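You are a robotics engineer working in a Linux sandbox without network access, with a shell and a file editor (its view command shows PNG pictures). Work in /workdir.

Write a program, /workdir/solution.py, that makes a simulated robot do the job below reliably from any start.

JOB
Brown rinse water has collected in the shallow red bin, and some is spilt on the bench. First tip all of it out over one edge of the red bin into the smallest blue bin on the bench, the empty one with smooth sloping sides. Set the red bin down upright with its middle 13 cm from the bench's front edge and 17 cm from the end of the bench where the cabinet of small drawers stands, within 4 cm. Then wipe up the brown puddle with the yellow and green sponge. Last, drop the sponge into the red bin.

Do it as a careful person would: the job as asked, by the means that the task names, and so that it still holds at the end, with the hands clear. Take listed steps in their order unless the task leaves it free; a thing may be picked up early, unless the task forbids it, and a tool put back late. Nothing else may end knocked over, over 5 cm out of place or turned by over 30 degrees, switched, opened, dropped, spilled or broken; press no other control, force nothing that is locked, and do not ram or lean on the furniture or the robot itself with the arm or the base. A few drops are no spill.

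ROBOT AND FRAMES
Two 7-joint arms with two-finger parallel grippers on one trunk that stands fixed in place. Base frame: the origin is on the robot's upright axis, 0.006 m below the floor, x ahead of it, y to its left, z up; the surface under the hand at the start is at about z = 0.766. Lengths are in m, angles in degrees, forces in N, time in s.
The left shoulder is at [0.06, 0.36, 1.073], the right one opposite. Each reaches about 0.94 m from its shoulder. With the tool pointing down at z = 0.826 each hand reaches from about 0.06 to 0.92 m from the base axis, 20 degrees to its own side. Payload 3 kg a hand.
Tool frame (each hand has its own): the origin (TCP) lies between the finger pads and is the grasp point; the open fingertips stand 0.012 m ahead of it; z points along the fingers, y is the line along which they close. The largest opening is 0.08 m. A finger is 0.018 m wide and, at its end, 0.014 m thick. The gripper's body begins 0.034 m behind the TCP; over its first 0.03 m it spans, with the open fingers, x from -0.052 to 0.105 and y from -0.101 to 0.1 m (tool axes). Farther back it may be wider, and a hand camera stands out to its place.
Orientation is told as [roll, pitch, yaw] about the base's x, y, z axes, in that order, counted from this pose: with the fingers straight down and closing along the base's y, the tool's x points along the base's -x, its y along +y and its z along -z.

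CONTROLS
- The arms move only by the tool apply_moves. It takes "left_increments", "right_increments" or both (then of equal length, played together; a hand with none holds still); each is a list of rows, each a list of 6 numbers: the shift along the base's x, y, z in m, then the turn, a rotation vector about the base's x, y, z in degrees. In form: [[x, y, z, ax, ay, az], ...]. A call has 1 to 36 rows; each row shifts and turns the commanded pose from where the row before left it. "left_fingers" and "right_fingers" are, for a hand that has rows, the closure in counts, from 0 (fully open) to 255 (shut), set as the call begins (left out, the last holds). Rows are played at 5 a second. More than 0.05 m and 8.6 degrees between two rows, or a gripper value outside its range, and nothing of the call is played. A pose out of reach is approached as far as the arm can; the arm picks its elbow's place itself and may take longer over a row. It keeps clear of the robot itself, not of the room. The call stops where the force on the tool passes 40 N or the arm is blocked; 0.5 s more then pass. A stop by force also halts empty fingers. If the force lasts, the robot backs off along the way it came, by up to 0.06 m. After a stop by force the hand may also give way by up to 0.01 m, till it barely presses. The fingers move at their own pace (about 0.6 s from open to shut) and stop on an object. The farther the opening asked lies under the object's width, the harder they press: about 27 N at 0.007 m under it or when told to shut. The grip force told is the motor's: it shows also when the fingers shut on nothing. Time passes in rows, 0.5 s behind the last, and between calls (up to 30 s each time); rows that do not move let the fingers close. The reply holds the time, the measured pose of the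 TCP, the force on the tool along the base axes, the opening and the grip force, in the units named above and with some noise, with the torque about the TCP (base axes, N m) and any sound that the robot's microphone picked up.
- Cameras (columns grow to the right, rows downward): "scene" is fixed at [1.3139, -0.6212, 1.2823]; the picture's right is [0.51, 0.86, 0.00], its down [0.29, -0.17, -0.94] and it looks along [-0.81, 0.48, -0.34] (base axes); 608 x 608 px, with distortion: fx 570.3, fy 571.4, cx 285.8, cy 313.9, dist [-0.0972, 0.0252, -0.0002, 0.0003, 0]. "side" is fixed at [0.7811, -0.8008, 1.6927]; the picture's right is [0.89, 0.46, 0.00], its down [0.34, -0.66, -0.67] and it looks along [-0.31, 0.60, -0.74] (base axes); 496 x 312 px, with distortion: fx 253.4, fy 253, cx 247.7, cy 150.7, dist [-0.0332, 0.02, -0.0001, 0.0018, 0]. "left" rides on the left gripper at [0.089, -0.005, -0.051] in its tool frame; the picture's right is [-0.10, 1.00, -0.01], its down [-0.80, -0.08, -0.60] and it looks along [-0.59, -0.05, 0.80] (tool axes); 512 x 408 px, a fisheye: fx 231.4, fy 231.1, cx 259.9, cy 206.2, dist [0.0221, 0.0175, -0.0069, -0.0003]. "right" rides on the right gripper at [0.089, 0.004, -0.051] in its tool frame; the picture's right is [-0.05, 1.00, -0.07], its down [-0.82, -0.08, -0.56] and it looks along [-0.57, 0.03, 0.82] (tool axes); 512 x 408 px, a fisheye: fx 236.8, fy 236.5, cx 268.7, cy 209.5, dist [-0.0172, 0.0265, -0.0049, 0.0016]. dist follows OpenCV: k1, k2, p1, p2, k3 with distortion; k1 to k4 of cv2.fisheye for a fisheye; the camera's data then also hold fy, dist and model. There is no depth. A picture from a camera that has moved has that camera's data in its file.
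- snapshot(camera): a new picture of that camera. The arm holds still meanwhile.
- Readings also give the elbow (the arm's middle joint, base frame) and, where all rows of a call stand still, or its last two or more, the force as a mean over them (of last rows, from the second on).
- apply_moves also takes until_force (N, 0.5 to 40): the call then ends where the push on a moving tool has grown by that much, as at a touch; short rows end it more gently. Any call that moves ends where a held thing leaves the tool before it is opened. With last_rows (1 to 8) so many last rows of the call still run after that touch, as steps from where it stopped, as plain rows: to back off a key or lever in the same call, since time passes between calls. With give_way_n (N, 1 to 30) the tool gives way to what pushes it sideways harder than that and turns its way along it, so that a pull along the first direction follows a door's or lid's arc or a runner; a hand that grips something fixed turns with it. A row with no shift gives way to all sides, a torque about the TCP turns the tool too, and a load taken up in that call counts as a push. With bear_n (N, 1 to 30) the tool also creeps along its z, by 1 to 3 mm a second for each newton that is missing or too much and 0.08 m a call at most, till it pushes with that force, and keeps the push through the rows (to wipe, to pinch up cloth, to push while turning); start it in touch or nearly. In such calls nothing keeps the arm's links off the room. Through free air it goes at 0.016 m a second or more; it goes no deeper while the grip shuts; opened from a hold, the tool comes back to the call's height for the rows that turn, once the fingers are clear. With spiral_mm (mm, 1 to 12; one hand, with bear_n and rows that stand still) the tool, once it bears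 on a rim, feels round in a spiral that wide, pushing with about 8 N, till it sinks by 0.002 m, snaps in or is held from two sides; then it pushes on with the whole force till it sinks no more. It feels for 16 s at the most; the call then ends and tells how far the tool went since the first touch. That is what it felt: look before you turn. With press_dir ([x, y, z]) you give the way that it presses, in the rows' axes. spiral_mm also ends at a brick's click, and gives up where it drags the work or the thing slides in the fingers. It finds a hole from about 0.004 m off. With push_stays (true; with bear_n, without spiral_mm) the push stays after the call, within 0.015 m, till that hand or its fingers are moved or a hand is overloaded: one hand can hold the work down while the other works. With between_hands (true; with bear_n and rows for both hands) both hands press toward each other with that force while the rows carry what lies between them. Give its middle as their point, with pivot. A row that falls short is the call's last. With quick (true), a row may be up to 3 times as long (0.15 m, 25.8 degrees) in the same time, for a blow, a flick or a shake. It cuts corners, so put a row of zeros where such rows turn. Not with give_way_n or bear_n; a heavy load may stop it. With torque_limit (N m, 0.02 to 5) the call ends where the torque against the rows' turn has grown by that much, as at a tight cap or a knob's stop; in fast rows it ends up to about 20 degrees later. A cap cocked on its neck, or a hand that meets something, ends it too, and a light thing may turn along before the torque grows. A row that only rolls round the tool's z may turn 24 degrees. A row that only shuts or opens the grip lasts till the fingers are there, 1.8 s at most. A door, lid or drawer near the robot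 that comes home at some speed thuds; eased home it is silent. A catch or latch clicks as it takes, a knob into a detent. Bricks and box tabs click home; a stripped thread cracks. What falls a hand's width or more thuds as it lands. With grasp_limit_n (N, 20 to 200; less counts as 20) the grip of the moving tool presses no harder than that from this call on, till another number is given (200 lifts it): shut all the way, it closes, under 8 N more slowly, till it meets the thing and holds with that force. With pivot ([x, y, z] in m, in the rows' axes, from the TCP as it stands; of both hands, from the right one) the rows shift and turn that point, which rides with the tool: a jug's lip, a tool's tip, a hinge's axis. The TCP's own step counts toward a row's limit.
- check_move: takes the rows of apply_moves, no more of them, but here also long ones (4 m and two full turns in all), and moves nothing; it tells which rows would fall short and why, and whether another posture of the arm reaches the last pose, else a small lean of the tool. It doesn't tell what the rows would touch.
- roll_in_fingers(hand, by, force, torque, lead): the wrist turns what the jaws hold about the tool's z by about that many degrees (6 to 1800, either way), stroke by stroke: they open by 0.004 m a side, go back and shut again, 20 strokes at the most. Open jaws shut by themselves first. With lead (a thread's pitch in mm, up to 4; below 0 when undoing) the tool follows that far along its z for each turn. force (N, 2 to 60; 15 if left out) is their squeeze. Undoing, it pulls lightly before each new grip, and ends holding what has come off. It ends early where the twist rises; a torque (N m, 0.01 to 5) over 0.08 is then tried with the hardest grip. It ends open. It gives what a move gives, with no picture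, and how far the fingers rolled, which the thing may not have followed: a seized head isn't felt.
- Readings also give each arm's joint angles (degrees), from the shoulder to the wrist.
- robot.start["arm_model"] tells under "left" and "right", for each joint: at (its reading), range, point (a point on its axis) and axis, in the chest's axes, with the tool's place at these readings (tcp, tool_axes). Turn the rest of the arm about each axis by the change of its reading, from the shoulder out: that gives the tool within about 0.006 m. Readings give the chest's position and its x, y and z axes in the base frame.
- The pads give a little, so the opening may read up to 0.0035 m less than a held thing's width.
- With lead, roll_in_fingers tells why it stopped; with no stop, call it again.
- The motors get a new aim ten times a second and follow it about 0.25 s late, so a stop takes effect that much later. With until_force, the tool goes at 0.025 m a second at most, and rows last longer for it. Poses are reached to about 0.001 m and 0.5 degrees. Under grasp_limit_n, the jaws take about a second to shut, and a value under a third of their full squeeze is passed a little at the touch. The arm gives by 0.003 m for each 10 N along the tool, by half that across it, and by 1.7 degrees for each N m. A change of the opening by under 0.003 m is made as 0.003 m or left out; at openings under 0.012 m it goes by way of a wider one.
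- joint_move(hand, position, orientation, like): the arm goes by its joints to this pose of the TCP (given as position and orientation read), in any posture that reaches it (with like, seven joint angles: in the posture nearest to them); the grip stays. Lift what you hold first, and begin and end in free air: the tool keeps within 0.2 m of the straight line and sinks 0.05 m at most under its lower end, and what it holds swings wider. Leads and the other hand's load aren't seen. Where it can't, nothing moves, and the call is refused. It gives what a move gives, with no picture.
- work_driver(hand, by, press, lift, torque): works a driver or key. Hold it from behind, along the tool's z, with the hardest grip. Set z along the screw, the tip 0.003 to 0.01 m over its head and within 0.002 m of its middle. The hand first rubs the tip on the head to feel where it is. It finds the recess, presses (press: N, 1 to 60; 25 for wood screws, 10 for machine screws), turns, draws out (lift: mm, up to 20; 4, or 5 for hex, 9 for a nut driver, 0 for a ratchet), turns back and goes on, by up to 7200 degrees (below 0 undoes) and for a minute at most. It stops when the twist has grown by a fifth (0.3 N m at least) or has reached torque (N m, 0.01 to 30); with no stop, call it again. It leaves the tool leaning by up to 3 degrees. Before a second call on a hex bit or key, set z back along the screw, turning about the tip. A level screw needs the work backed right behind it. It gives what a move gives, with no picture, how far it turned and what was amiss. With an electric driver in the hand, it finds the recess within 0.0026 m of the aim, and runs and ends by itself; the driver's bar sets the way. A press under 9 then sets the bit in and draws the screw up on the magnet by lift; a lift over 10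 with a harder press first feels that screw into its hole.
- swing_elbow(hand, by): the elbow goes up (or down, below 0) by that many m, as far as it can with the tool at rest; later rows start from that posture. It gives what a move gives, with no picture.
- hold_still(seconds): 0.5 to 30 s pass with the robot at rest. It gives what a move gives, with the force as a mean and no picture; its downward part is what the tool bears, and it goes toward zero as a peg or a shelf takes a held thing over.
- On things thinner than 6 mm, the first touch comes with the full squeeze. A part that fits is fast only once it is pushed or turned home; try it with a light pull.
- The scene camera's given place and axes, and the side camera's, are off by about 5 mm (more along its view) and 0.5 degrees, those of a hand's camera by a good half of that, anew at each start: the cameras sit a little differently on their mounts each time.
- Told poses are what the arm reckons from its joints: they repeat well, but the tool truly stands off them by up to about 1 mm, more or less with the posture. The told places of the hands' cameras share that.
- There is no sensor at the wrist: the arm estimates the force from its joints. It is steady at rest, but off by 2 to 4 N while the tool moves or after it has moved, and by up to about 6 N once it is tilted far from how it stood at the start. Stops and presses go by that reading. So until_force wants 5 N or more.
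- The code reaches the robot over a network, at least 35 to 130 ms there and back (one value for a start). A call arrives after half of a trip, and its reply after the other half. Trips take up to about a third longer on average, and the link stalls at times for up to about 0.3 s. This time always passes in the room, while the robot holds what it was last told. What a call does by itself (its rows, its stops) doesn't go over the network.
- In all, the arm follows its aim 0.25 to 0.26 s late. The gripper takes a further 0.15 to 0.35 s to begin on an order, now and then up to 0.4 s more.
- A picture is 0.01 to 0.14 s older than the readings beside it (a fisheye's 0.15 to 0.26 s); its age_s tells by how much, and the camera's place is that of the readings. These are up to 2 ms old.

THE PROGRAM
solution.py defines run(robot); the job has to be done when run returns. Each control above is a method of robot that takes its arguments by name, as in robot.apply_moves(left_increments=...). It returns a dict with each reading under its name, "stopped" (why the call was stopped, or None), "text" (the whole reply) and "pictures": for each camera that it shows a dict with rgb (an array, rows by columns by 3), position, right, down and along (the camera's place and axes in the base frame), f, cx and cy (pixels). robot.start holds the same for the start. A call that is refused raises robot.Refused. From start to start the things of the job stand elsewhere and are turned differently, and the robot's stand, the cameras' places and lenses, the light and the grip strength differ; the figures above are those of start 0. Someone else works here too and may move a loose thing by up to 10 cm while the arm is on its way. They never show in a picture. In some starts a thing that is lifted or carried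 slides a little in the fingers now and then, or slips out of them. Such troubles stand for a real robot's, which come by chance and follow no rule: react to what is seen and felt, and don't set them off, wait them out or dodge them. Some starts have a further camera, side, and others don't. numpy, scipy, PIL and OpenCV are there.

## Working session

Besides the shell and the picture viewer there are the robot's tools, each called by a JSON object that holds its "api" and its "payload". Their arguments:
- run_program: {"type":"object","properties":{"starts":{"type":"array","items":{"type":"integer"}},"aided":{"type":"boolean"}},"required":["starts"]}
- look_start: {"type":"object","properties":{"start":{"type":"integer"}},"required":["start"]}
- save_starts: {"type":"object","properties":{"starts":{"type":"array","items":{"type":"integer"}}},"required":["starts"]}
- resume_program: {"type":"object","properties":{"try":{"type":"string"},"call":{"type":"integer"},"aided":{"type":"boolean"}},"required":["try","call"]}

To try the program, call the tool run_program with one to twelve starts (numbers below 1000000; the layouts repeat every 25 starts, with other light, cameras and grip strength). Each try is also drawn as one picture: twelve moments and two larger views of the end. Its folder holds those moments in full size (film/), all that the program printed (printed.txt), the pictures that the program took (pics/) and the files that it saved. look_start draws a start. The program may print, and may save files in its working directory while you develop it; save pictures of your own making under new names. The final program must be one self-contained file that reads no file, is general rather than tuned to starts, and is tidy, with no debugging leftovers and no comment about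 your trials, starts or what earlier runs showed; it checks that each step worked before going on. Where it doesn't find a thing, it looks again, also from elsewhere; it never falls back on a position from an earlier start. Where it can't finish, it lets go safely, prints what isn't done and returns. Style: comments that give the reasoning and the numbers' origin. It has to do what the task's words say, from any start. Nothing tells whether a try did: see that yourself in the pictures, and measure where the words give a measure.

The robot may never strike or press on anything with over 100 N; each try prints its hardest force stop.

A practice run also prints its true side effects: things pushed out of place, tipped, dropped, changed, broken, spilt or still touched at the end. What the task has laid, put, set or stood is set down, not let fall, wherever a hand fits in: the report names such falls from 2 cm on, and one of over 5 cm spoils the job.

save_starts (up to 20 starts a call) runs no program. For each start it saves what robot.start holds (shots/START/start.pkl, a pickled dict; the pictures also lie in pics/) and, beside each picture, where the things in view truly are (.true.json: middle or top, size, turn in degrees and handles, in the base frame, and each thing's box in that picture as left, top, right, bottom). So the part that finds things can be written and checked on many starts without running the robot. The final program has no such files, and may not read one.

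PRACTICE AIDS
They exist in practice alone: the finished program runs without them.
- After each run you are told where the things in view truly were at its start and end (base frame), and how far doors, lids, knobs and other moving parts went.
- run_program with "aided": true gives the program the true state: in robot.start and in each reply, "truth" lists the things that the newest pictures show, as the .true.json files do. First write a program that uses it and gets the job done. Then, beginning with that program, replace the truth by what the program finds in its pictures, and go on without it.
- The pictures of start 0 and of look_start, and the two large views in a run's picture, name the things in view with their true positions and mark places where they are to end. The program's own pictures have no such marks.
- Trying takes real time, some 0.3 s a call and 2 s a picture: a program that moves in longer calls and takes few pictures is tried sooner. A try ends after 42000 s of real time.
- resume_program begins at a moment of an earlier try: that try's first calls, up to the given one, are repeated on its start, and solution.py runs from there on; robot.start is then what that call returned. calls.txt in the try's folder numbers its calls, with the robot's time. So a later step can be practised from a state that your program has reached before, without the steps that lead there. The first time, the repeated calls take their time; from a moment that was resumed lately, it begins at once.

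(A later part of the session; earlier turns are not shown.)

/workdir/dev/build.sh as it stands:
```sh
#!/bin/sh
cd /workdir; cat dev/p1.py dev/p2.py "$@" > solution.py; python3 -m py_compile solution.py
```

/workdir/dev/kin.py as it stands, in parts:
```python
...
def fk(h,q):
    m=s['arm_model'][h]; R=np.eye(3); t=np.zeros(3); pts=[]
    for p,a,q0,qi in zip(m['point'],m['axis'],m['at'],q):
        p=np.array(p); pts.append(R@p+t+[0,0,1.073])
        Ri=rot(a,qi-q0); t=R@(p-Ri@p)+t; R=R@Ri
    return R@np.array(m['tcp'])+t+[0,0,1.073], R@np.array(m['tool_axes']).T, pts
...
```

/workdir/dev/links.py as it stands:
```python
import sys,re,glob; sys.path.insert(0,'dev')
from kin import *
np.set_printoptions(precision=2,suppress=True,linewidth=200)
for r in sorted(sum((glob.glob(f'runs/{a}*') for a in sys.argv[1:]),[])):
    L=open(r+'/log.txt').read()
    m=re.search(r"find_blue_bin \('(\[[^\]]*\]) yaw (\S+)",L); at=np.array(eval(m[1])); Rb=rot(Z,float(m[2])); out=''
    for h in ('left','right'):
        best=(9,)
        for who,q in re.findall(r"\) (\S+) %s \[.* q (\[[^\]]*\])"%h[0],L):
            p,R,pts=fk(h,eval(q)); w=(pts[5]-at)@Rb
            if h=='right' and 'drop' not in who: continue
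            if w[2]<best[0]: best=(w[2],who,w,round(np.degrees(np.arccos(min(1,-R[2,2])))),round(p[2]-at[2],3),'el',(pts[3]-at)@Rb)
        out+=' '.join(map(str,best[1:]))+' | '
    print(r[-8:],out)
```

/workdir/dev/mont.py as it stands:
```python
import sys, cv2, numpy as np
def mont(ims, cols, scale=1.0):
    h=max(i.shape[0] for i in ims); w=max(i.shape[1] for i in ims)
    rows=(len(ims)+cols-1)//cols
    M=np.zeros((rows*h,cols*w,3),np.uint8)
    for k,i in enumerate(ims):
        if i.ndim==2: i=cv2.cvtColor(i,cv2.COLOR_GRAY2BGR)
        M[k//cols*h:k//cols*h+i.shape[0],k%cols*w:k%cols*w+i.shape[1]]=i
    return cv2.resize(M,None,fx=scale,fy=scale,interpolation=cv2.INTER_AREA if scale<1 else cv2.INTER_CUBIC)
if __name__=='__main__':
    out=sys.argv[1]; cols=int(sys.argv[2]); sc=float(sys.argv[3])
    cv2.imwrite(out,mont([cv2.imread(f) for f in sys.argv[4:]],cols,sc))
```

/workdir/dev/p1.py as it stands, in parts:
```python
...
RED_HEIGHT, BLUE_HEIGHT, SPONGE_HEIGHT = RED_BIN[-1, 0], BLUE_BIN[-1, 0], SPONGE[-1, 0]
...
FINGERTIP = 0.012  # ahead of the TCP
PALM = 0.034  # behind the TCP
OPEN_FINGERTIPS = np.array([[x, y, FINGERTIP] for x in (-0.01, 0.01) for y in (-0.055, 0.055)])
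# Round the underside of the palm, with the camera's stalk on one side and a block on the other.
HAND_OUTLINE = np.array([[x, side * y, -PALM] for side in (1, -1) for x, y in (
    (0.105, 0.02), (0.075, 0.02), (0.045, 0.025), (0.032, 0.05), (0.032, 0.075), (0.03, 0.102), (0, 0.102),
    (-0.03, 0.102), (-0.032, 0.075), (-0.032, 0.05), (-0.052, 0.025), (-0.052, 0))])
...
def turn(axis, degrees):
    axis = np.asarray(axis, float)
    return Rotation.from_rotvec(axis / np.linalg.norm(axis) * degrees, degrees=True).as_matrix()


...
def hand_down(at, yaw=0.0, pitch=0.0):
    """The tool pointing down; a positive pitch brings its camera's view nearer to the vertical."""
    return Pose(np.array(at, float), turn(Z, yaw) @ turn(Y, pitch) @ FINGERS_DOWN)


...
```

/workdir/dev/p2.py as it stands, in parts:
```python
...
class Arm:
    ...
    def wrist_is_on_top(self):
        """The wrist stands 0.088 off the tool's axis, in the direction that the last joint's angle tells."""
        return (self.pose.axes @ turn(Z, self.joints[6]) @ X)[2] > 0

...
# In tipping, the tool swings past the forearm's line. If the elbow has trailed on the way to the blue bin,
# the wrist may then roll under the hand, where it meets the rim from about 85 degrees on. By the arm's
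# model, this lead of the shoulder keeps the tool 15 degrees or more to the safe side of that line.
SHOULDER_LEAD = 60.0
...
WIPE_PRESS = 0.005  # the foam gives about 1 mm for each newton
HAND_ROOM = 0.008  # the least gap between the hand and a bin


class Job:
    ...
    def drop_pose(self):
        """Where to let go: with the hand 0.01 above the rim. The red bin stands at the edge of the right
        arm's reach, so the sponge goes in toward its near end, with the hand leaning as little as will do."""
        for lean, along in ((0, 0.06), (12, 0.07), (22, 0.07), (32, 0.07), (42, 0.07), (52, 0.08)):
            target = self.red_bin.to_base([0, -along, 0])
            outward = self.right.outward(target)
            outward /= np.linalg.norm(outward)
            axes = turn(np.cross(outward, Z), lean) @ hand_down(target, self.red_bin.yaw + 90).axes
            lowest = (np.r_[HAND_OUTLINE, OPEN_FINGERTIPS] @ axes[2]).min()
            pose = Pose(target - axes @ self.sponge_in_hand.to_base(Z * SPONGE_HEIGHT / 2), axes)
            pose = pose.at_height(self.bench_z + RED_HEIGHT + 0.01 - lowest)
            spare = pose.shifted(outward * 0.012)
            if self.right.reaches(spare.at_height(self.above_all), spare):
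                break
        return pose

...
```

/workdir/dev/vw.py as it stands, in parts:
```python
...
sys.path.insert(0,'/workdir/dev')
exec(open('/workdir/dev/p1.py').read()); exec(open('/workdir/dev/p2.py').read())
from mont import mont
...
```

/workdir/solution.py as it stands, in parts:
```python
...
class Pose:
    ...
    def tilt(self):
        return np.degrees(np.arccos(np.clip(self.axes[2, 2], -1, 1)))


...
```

```bash
cd /workdir; python3 dev/links.py 043; python3 - <<'EOF'
import sys,re,glob; sys.path.insert(0,'dev')
from kin import *
np.set_printoptions(precision=3,suppress=True)
for r in sorted(glob.glob('runs/043*')):
    L=open(r+'/log.txt').read(); z=eval(re.findall(r"find_bench (\[[^\]]*\])",L)[-1])[2]
    f=re.findall(r"\) dropS r \[.* q (\[[^\]]*\])",L)
    if not f: continue
    q=eval(f[-1]); p,R,pts=fk('right',q); a6=np.cross(R[:,2],pts[5]-pts[6]); a6/=np.linalg.norm(a6)
    print(r,q,'wrist z',round(pts[5][2]-z,3),'axis6',a6)
EOF
grep -n -A22 "wipe>wipe_over" runs/043_start353/log.txt | head -36 | cut -c1-230; python3 dev/mont.py /tmp/o.png 3 0.9 $(for s in 22 148 17; do ls runs/043_start$s/film/11*; done)
```

```text
start148 empty>take>centre_wall [-0.15  0.39  0.25] 1 0.045 el [-0.36  0.37  0.59] | dropS [-0.13  0.19  0.2 ] 52 0.143 el [-0.34 -0.11  0.35] | 
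_start17 place>set_down [-0.11  0.4   0.25] 0 0.047 el [-0.28  0.33  0.6 ] | dropS [-0.1   0.2   0.22] 43 0.13 el [-0.32 -0.1   0.35] | 
start203 empty>take [0.06 0.45 0.25] 0 0.046 el [-0.15  0.49  0.58] | dropS [-0.03  0.21  0.29] 13 0.107 el [-0.21 -0.11  0.43] | 
_start22 empty>take>centre_wall [-0.16  0.41  0.25] 1 0.047 el [-0.34  0.29  0.58] | dropS [-0.12  0.17  0.21] 42 0.117 el [-0.33 -0.14  0.33] | 
start353 empty>take>centre_wall [-0.06  0.36  0.26] 1 0.049 el [-0.24  0.31  0.6 ] | dropS [-0.08  0.17  0.25] 33 0.118 el [-0.3  -0.12  0.38] | 
runs/043_start148 [52, 68, 5, 56, -17, 4, -25] wrist z 0.202 axis6 [-0.882  0.442 -0.164]
runs/043_start17 [55, 70, 8, 51, -15, 17, -26] wrist z 0.223 axis6 [-0.905  0.415 -0.094]
runs/043_start203 [63, 52, 9, 72, -10, 44, -22] wrist z 0.29 axis6 [-0.961  0.275 -0.022]
runs/043_start22 [51, 72, 9, 48, -16, 19, -28] wrist z 0.214 axis6 [-0.876  0.472 -0.093]
runs/043_start353 [52, 64, 13, 60, -21, 25, -24] wrist z 0.245 axis6 [-0.93   0.353 -0.104]
85:59 t=102.0 (6) wipe>wipe_over r [0.5882, -0.2511, 0.9751] [0.1, 0.0, 95.5] F [-0.5, 0.5, -0.2] w 0.0377 g 6.0 q [-1, 6, 13, 127, -2, 48, -83]  
86:60 t=103.7 (10) wipe>wipe_over r [0.5879, -0.2501, 0.7984] [0.0, 0.0, 95.4] F [-0.4, 0.4, 1.1] w 0.0377 g 6.0 q [2, 27, 9, 128, -10, 25, -77]  
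87:61 t=105.1 (8) wipe>wipe_over r [0.5886, -0.2498, 0.7815] [-0.2, 0.0, 95.5] F [-0.9, 0.1, 6.0] w 0.0379 g 7.5 q [2, 29, 8, 128, -11, 23, -76]  
88:62 t=110.4 (26) wipe>wipe_over r [0.4966, -0.2705, 0.7788] [-0.4, -0.1, 95.8] F [3.3, 0.8, 5.6] w 0.0379 g 7.2 q [0, 21, 9, 146, -13, 13, -75]  
89:63 t=115.8 (27) wipe>wipe_over r [0.5557, -0.2436, 0.7782] [0.2, -0.1, 95.8] F [-3.4, -0.8, 6.2] w 0.0379 g 7.7 q [3, 27, 9, 134, -11, 20, -75]  
90:64 t=116.9 (5) wipe>wipe_over r [0.5567, -0.2438, 0.8064] [0.0, -0.1, 95.7] F [-0.8, 0.7, -1.4] w 0.0377 g 6.5 q [2, 23, 10, 135, -10, 24, -76]  
91-65 t=118.9 (10) wipe>look_at_puddle>look_for_brown r [0.511, -0.2027, 0.9745] [0.0, 0.0, 95.8] F [0.0, 0.5, 0.2] w 0.0377 g 6.2 q [1, -4, 18, 139, 2, 45, -78]  
92-66 wipe>look_at_puddle>look_for_brown snap right view 19
93-      TRUE sponge [0.511, -0.203, 0.958] None None
94-    find_brown []
95:67 t=120.3 (6) wipe>wipe_over r [0.5848, -0.2531, 0.9742] [0.3, -0.1, 95.3] F [-0.3, 0.0, 0.5] w 0.0377 g 6.3 q [-2, 5, 14, 128, -2, 48, -83]  
96:68 t=122.1 (9) wipe>wipe_over r [0.5845, -0.2533, 0.7994] [-0.2, 0.0, 95.4] F [0.8, 0.2, 1.2] w 0.0377 g 5.9 q [1, 26, 10, 129, -10, 25, -76]  
97:69 t=123.6 (8) wipe>wipe_over r [0.5843, -0.2535, 0.7806] [-0.2, 0.0, 95.8] F [0.2, -0.7, 5.9] w 0.0379 g 7.7 q [1, 29, 9, 129, -12, 23, -76]  
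98:70 t=129.0 (27) wipe>wipe_over r [0.497, -0.27, 0.7782] [-0.1, -0.2, 95.2] F [4.1, 1.3, 7.0] w 0.0379 g 7.9 q [2, 21, 8, 146, -11, 14, -76]  
99:71 t=134.3 (26) wipe>wipe_over r [0.5527, -0.2481, 0.7775] [0.6, -0.2, 95.3] F [-3.9, 0.2, 6.7] w 0.0381 g 7.8 q [2, 27, 9, 134, -11, 20, -75]  
100:72 t=135.5 (7) wipe>wipe_over r [0.5537, -0.2482, 0.8046] [0.4, -0.2, 95.3] F [0.0, 0.9, -1.4] w 0.0377 g 6.4 q [1, 23, 11, 135, -10, 23, -76]  
101-73 t=137.4 (9) wipe>look_at_puddle>look_for_brown r [0.5112, -0.2028, 0.9748] [0.3, 0.3, 95.7] F [0.3, -0.3, -0.2] w 0.0377 g 6.2 q [1, -4, 19, 139, 2, 46, -78]  
102-74 wipe>look_at_puddle>look_for_brown snap right view 20
103-      TRUE sponge [0.511, -0.204, 0.958] None None
104-    find_brown []
105-75 t=139.1 (7) dropS>withdraw_right_hand r [0.5872, -0.2506, 0.974] [-0.2, -0.1, 95.8] F [-0.6, 0.3, -0.1] w 0.0377 g 6.1 q [-3, 5, 15, 127, -2, 47, -83]  
106-76 t=140.2 (5) dropS>place>red_bin_is_placed>find l [0.483, 0.4738, 1.055] [0.0, 27.9, 0.0] F [-0.9, -0.5, 0.4] w 0.03 g 0.0 q [25, -1, -37, 120, -6, 89, -10]  
107-77 dropS>place>red_bin_is_placed>find snap left view 21
108-      TRUE sponge [0.587, -0.251, 0.958] None None
109-    fit_shape [0.483, 0.4743, 0.7545] yaw 5.4 tilt 0.0 share 1.00
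110-78 t=142.6 (10) dropS l [0.3825, 0.7751, 1.1734] [-25.4, 0.2, -0.3] F [0.8, 0.0, 0.4] w 0.03 g 0.1 q [-1, 16, -65, 91, 24, 106, -67]  
111-79 dropS>drop_pose check right hand would fall short: row 1, 2 (row 1: the arm is stretched; short by 0.127 m and 0.0 degrees; no clear posture r
112-80 dropS>drop_pose check right hand would fall short: row 1, 2 (row 1: the arm is stretched; short by 0.058 m and 1.0 degrees; no clear posture r
113-81 dropS>drop_pose check right hand would fall short: row 1, 2 (row 1: the arm is stretched; short by 0.011 m and 0.0 degrees; no clear posture r
114-82 dropS>drop_pose check every row is in reach
115-83 t=148.2 (25) dropS r [0.4844, 0.3991, 0.9751] [-19.5, -25.7, 99.7] F [0.8, -1.4, 0.7] w 0.0377 g 5.5 q [51, 55, 16, 61, -20, 34, -25]  
116-84 dropS snap left view 22
117-      TRUE sponge [0.49, 0.406, 0.96] None None
118-85 t=150.2 (8) dropS r [0.4851, 0.3991, 0.8703] [-20.1, -26.1, 99.9] F [1.4, 0.3, 1.8] w 0.0377 g 5.5 q [52, 64, 13, 60, -21, 25, -24]  
119-real 455
```

View /tmp/o.png

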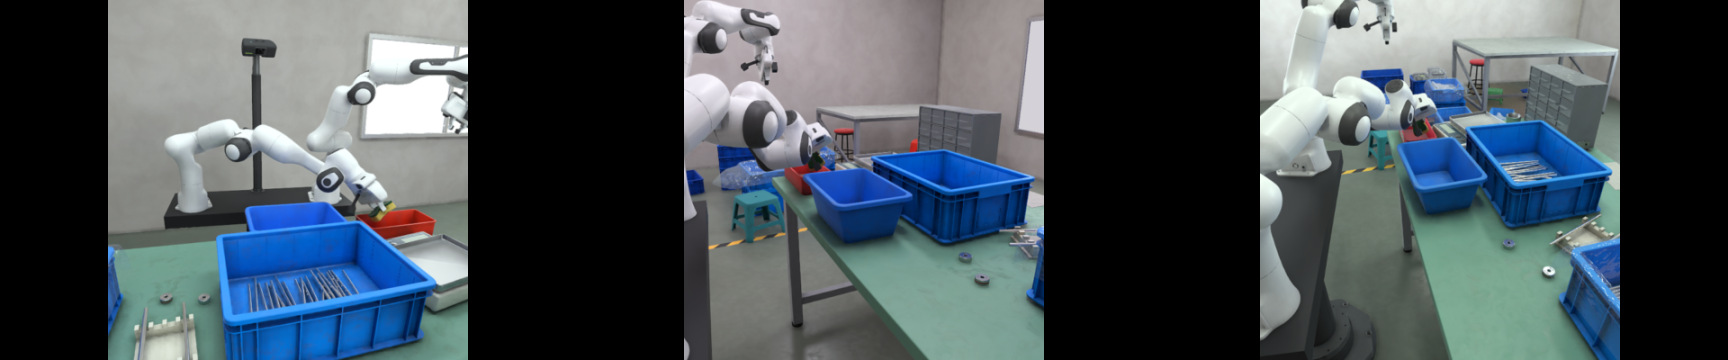

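```bash
cd /workdir && grep -n "takeS\|TRUE sponge" runs/043_start353/log.txt | head -24 | cut -c1-210; grep drop_pose runs/043_start148/log.txt | cut -c1-140
```

```text
5:      TRUE sponge [0.553, -0.486, 0.77] None None
68:47 t=85.1 (4) wipe>takeS>aim_atS>findS r [0.6451, -0.3366, 1.0136] [0.1, 20.3, 0.1] F [0.5, 1.2, 0.1] w 0.0799 g 0.1 q [2, 22, 0, 95, 1, 84, 2]  
69:48 wipe>takeS>aim_atS>findS snap right view 15
71:49 t=89.0 (5) wipe>takeS>aim_atS r [0.554, -0.4899, 0.9134] [-0.1, 0.1, 98.4] F [-1.0, 0.7, 0.6] w 0.0799 g 0.1 q [-13, 8, -2, 135, 0, 37, -113]  
72:50 wipe>takeS>aim_atS snap right view 16
75:51 t=91.0 (3) wipe>takeS>aim_atS r [0.5526, -0.486, 0.809] [0.1, 0.0, 98.3] F [0.8, 1.6, 0.6] w 0.0799 g 0.0 q [-13, 22, -1, 135, 1, 23, -113]  
76:52 wipe>takeS>aim_atS snap right view 17
77:53 t=92.9 (6) wipe>takeS r [0.5516, -0.4859, 0.7831] [0.1, 0.0, 98.4] F [0.7, -0.3, 0.9] w 0.0799 g 0.2 q [-14, 26, -1, 134, 1, 20, -113]  
78:54 t=95.0 (9) wipe>takeS r [0.5514, -0.486, 0.784] [0.1, 0.1, 98.4] F [0.6, 0.0, 2.9] w 0.0379 g 7.3 q [-14, 25, -1, 134, 1, 20, -113]  
79:55 t=96.0 (5) wipe>takeS r [0.5516, -0.4858, 0.8133] [0.1, 0.1, 98.4] F [-0.2, -0.7, -0.6] w 0.054 g 2.2 q [-14, 21, -1, 135, 0, 24, -113]  
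83:      TRUE sponge [0.511, -0.204, 0.958] None None
93:      TRUE sponge [0.511, -0.203, 0.958] None None
103:      TRUE sponge [0.511, -0.204, 0.958] None None
108:      TRUE sponge [0.587, -0.251, 0.958] None None
117:      TRUE sponge [0.49, 0.406, 0.96] None None
78 dropS>drop_pose check right hand would fall short: row 1, 2 (row 1: the arm is stretched; short by 0.198 m and 0.0 degrees; no clear post
79 dropS>drop_pose check right hand would fall short: row 1, 2 (row 1: the arm is stretched; short by 0.133 m and 3.0 degrees; no clear post
80 dropS>drop_pose check right hand would fall short: row 1, 2 (row 1: the arm is stretched; short by 0.084 m and 3.0 degrees; no clear post
81 dropS>drop_pose check right hand would fall short: row 1, 2 (row 1: the arm is stretched; short by 0.038 m and 2.0 degrees; no clear post
82 dropS>drop_pose check right hand would fall short: row 1, 2 (row 1: the arm is stretched; short by 0.005 m and 0.0 degrees; no clear post
83 dropS>drop_pose check every row is in reach
```

```bash
cd /workdir && python3 - <<'EOF'
def edit(p,pairs):
    s=open(p).read()
    for old,new in pairs:
        assert s.count(old)==1,old; s=s.replace(old,new)
    open(p,'w').write(s)
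edit('dev/p1.py',[('''PALM = 0.034  # behind the TCP
''','''PALM = 0.034  # behind the TCP
WRIST_BEHIND, WRIST_ASIDE = 0.207, 0.088  # the wrist's centre: behind the TCP, and off the tool's axis
''')])
edit('dev/p2.py',[('''"""The wrist stands 0.088 off the tool's axis, in''','''"""The wrist stands off the tool's axis in'''),
('''HAND_ROOM = 0.008  # the least gap between the hand and a bin
''','''HAND_ROOM = 0.008  # the least gap between the hand and a bin
WRIST_ROOM = 0.095  # under the wrist's centre: about 0.06 for its housing, the rest to spare
'''),
('''        """Where to let go: with the hand 0.01 above the rim. The red bin stands at the edge of the right
        arm's reach, so the sponge goes in toward its near end, with the hand leaning as little as will do."""
''','''        """Where to let go: with the hand 0.01 above the rim and the wrist clear of the blue bin. The red bin
        stands at the edge of the right arm's reach, so the sponge goes in toward its near end, with the hand
        leaning as little as will do."""
'''),
('''            axes = turn(np.cross(outward, Z), lean) @ hand_down(target, self.red_bin.yaw + 90).axes
            lowest = (np.r_[HAND_OUTLINE, OPEN_FINGERTIPS] @ axes[2]).min()
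''','''            leaning = turn(np.cross(outward, Z), lean)
            axes = leaning @ hand_down(target, self.red_bin.yaw + 90).axes
            lowest = (np.r_[HAND_OUTLINE, OPEN_FINGERTIPS] @ axes[2]).min()
            wrist = leaning[2] @ (Z * WRIST_BEHIND - outward * WRIST_ASIDE)
'''),
('''self.bench_z + RED_HEIGHT + 0.01 - lowest)''','''self.bench_z + max(RED_HEIGHT + 0.01 - lowest, BLUE_HEIGHT + WRIST_ROOM - wrist))''')])
EOF
cat > dev/ends.py <<'EOF'
"""Per try: the blue bin after the pour, the puddle's place before/after wiping, the red bin at the end."""
import cv2,glob,sys; sys.path.insert(0,'/workdir/dev')
from mont import mont
ims=[]
for r in sys.argv[2:]:
    R=sorted(glob.glob(f'/workdir/runs/{r}/pics/*_right.png')); L=sorted(glob.glob(f'/workdir/runs/{r}/pics/*_left.png'))
    red=[f for f in L if f<R[-3].replace('right','left')][-1]
    for k,(f,(y,x)) in enumerate(((R[-7],(75,70)),(red,(120,100)),(R[-1],(0,100)),(L[-1],(120,100)))):
        im=cv2.imread(f)[y:y+215,x:x+340].copy()
        if k==0: cv2.putText(im,r.split('start')[1],(5,22),0,.7,(0,255,255),2)
        ims.append(im)
cv2.imwrite(sys.argv[1],mont(ims,4,1.0))
EOF
python3 dev/ends.py /tmp/o.png $(for s in 13 14 15 16 17 18; do echo 038_start$s; done); python3 dev/ends.py /tmp/o2.png $(for s in 19 20 21 22 23 24; do echo 038_start$s; done)
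cat > dev/place.py <<'EOF'
import numpy as np,sys
for l in sys.stdin:
    s,rx,ry,bx,by,yaw=map(float,l.split()); a=np.radians(yaw+90); R=np.array([[np.cos(a),-np.sin(a)],[np.sin(a),np.cos(a)]])
    x,y=(np.array([rx-bx,ry-by])@R-[-.13,.975])*100; print(int(s),f'front {x:.1f} end {-y:.1f} off {np.hypot(x-13,y+17):.1f}')
EOF
python3 dev/place.py <<'EOF'
13 .591 .398 .604 -.408 -90
14 .572 .38 .484 -.418 -97
15 .575 .368 .521 -.436 -95
16 .572 .354 .49 -.447 -96
17 .512 .493 .575 -.311 -86
18 .551 .357 .516 -.449 -93
19 .531 .461 .591 -.341 -86
20 .617 .397 .619 -.41 -90
21 .6 .419 .641 -.383 -87
22 .56 .472 .611 -.329 -87
23 .52 .416 .57 -.386 -87
24 .548 .476 .585 -.327 -88
EOF
```

```text
13 front 11.7 end 16.9 off 1.3
14 front 12.0 end 17.2 off 1.0
15 front 11.4 end 16.9 off 1.6
16 front 12.8 end 17.0 off 0.2
17 front 12.3 end 16.9 off 0.7
18 front 12.3 end 16.8 off 0.7
19 front 12.6 end 17.1 off 0.4
20 front 12.8 end 16.8 off 0.3
21 front 13.1 end 17.2 off 0.2
22 front 12.1 end 17.2 off 0.9
23 front 12.2 end 17.1 off 0.8
24 front 12.1 end 17.1 off 0.9
```

View /tmp/o.png

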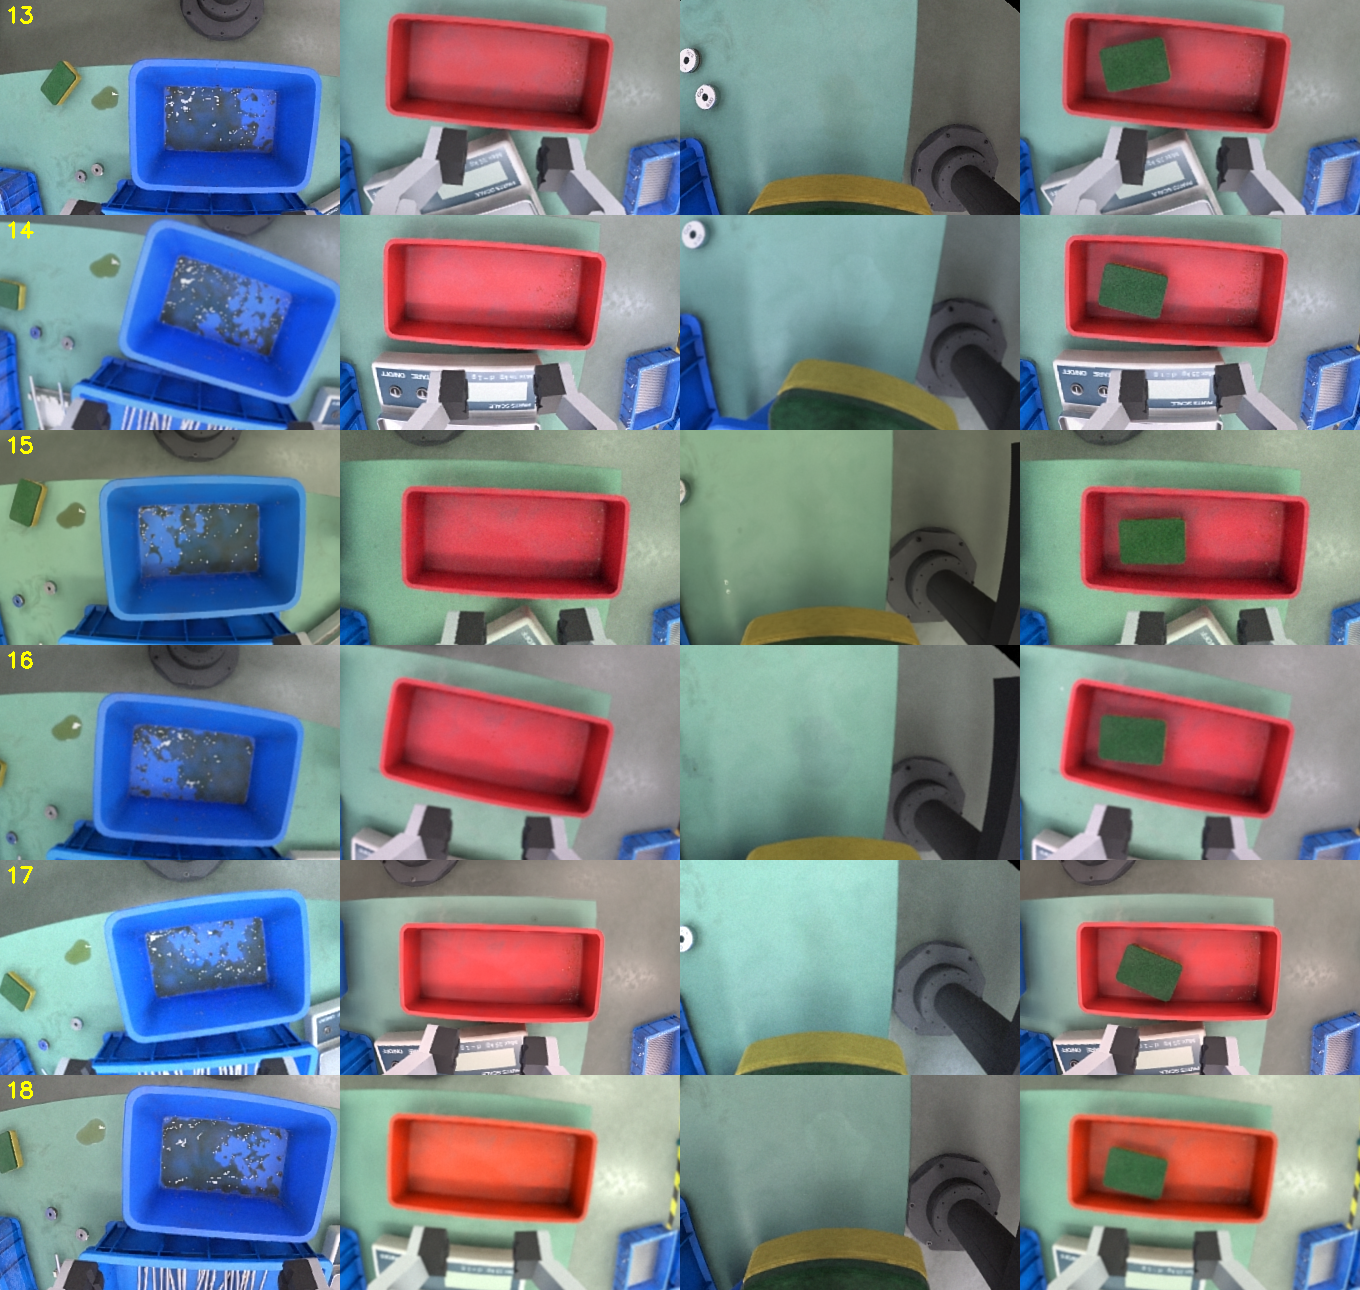

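View /tmp/o2.png

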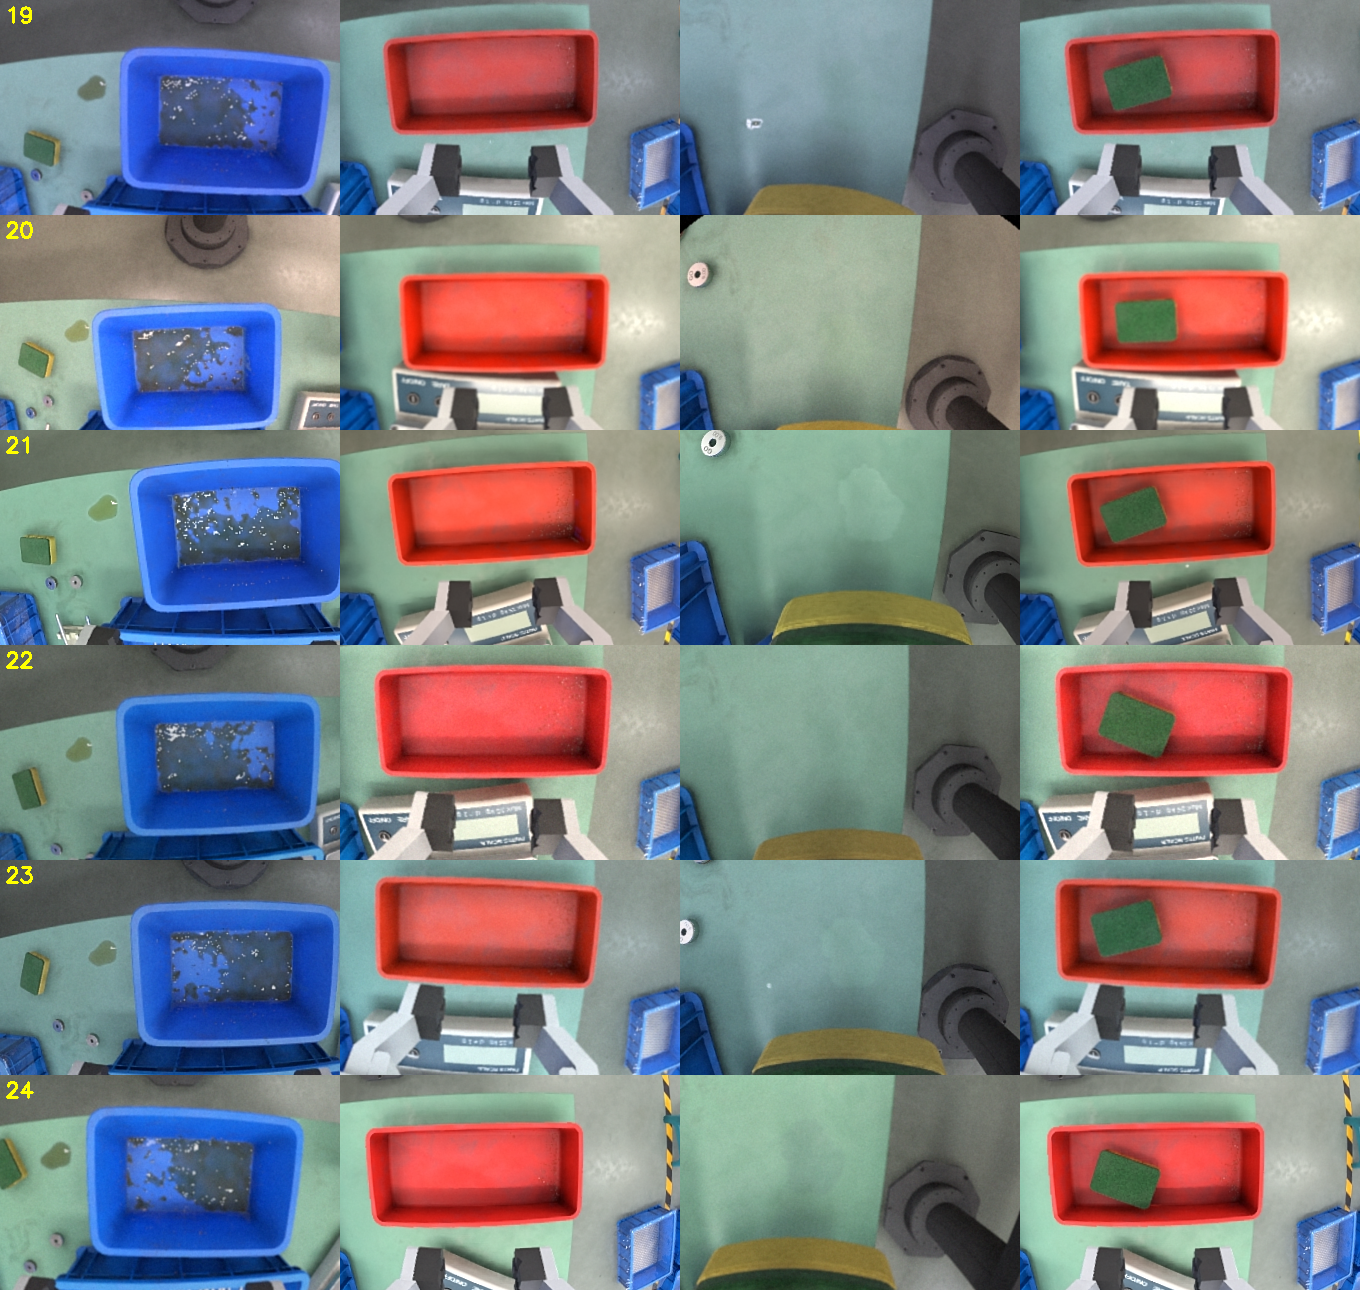

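```bash
cd /workdir && python3 - <<'EOF'
p='dev/p2.py'; s=open(p).read()
old='''where it meets the rim from about 85 degrees on. By the arm's
'''
assert old in s
open(p,'w').write(s.replace(old,'''where it would press on the rim at full tilt. By the arm's
'''))
EOF
sh dev/build.sh && diff dev/clean_v2.py solution.py; awk 'length>120' solution.py | wc -l; cp solution.py dev/clean_v3.py
```

```text
45a46
> WRIST_BEHIND, WRIST_ASIDE = 0.207, 0.088  # the wrist's centre: behind the TCP, and off the tool's axis
563c564,565
<         spin = Rotation.from_euler("xyz", reply[f"{self.side}_orientation"], degrees=True).as_matrix()
---
>         self.orientation, self.joints = reply[f"{self.side}_orientation"], reply[f"{self.side}_joint angles"]
>         spin = Rotation.from_euler("xyz", self.orientation, degrees=True).as_matrix()
642a645,656
>     def lead_with_shoulder(self, lead):
>         """Turn the first joint so far to the right of the hand's bearing, and the third one back by as much.
>         With the upper arm about upright these two share an axis, so the rest of the arm hardly moves."""
>         first, second, third, *others = self.joints
>         self._read(self.robot.joint_move(hand=self.side, position=self.pose.at.tolist(), orientation=self.orientation,
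>                                          like=[first + third + lead, second, -lead, *others]))
> 
>     @property
>     def wrist_is_on_top(self):
>         """The wrist stands off the tool's axis in the direction that the last joint's angle tells."""
>         return (self.pose.axes @ turn(Z, self.joints[6]) @ X)[2] > 0
> 
685a700,703
> # In tipping, the tool swings past the forearm's line. If the elbow has trailed on the way to the blue bin,
> # the wrist may then roll under the hand, where it would press on the rim at full tilt. By the arm's
> # model, this lead of the shoulder keeps the tool 15 degrees or more to the safe side of that line.
> SHOULDER_LEAD = 60.0
691a710
> WRIST_ROOM = 0.095  # under the wrist's centre: about 0.06 for its housing, the rest to spare
812a832
>             self.left.lead_with_shoulder(SHOULDER_LEAD)
889c909,914
<         self.tip(TIPPING[-1, 0], rate=6.0)  # slowly, so that the water runs and does not gush
---
>         self.tip(75, rate=6.0)  # slowly, so that the water runs and does not gush
>         if not self.left.wrist_is_on_top:
>             self.tip(0, rate=12.0)
>             self.set_down(self.red_bin)
>             raise Setback("the left wrist would come down on the blue bin")
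>         self.tip(TIPPING[-1, 0], rate=6.0)
1076,1077c1101,1103
<         """Where to let go: with the hand 0.01 above the rim. The red bin stands at the edge of the right
<         arm's reach, so the sponge goes in toward its near end, with the hand leaning as little as will do."""
---
>         """Where to let go: with the hand 0.01 above the rim and the wrist clear of the blue bin. The red bin
>         stands at the edge of the right arm's reach, so the sponge goes in toward its near end, with the hand
>         leaning as little as will do."""
1082c1108,1109
<             axes = turn(np.cross(outward, Z), lean) @ hand_down(target, self.red_bin.yaw + 90).axes
---
>             leaning = turn(np.cross(outward, Z), lean)
>             axes = leaning @ hand_down(target, self.red_bin.yaw + 90).axes
1083a1111
>             wrist = leaning[2] @ (Z * WRIST_BEHIND - outward * WRIST_ASIDE)
1085c1113
<             pose = pose.at_height(self.bench_z + RED_HEIGHT + 0.01 - lowest)
---
>             pose = pose.at_height(self.bench_z + max(RED_HEIGHT + 0.01 - lowest, BLUE_HEIGHT + WRIST_ROOM - wrist))
0
```

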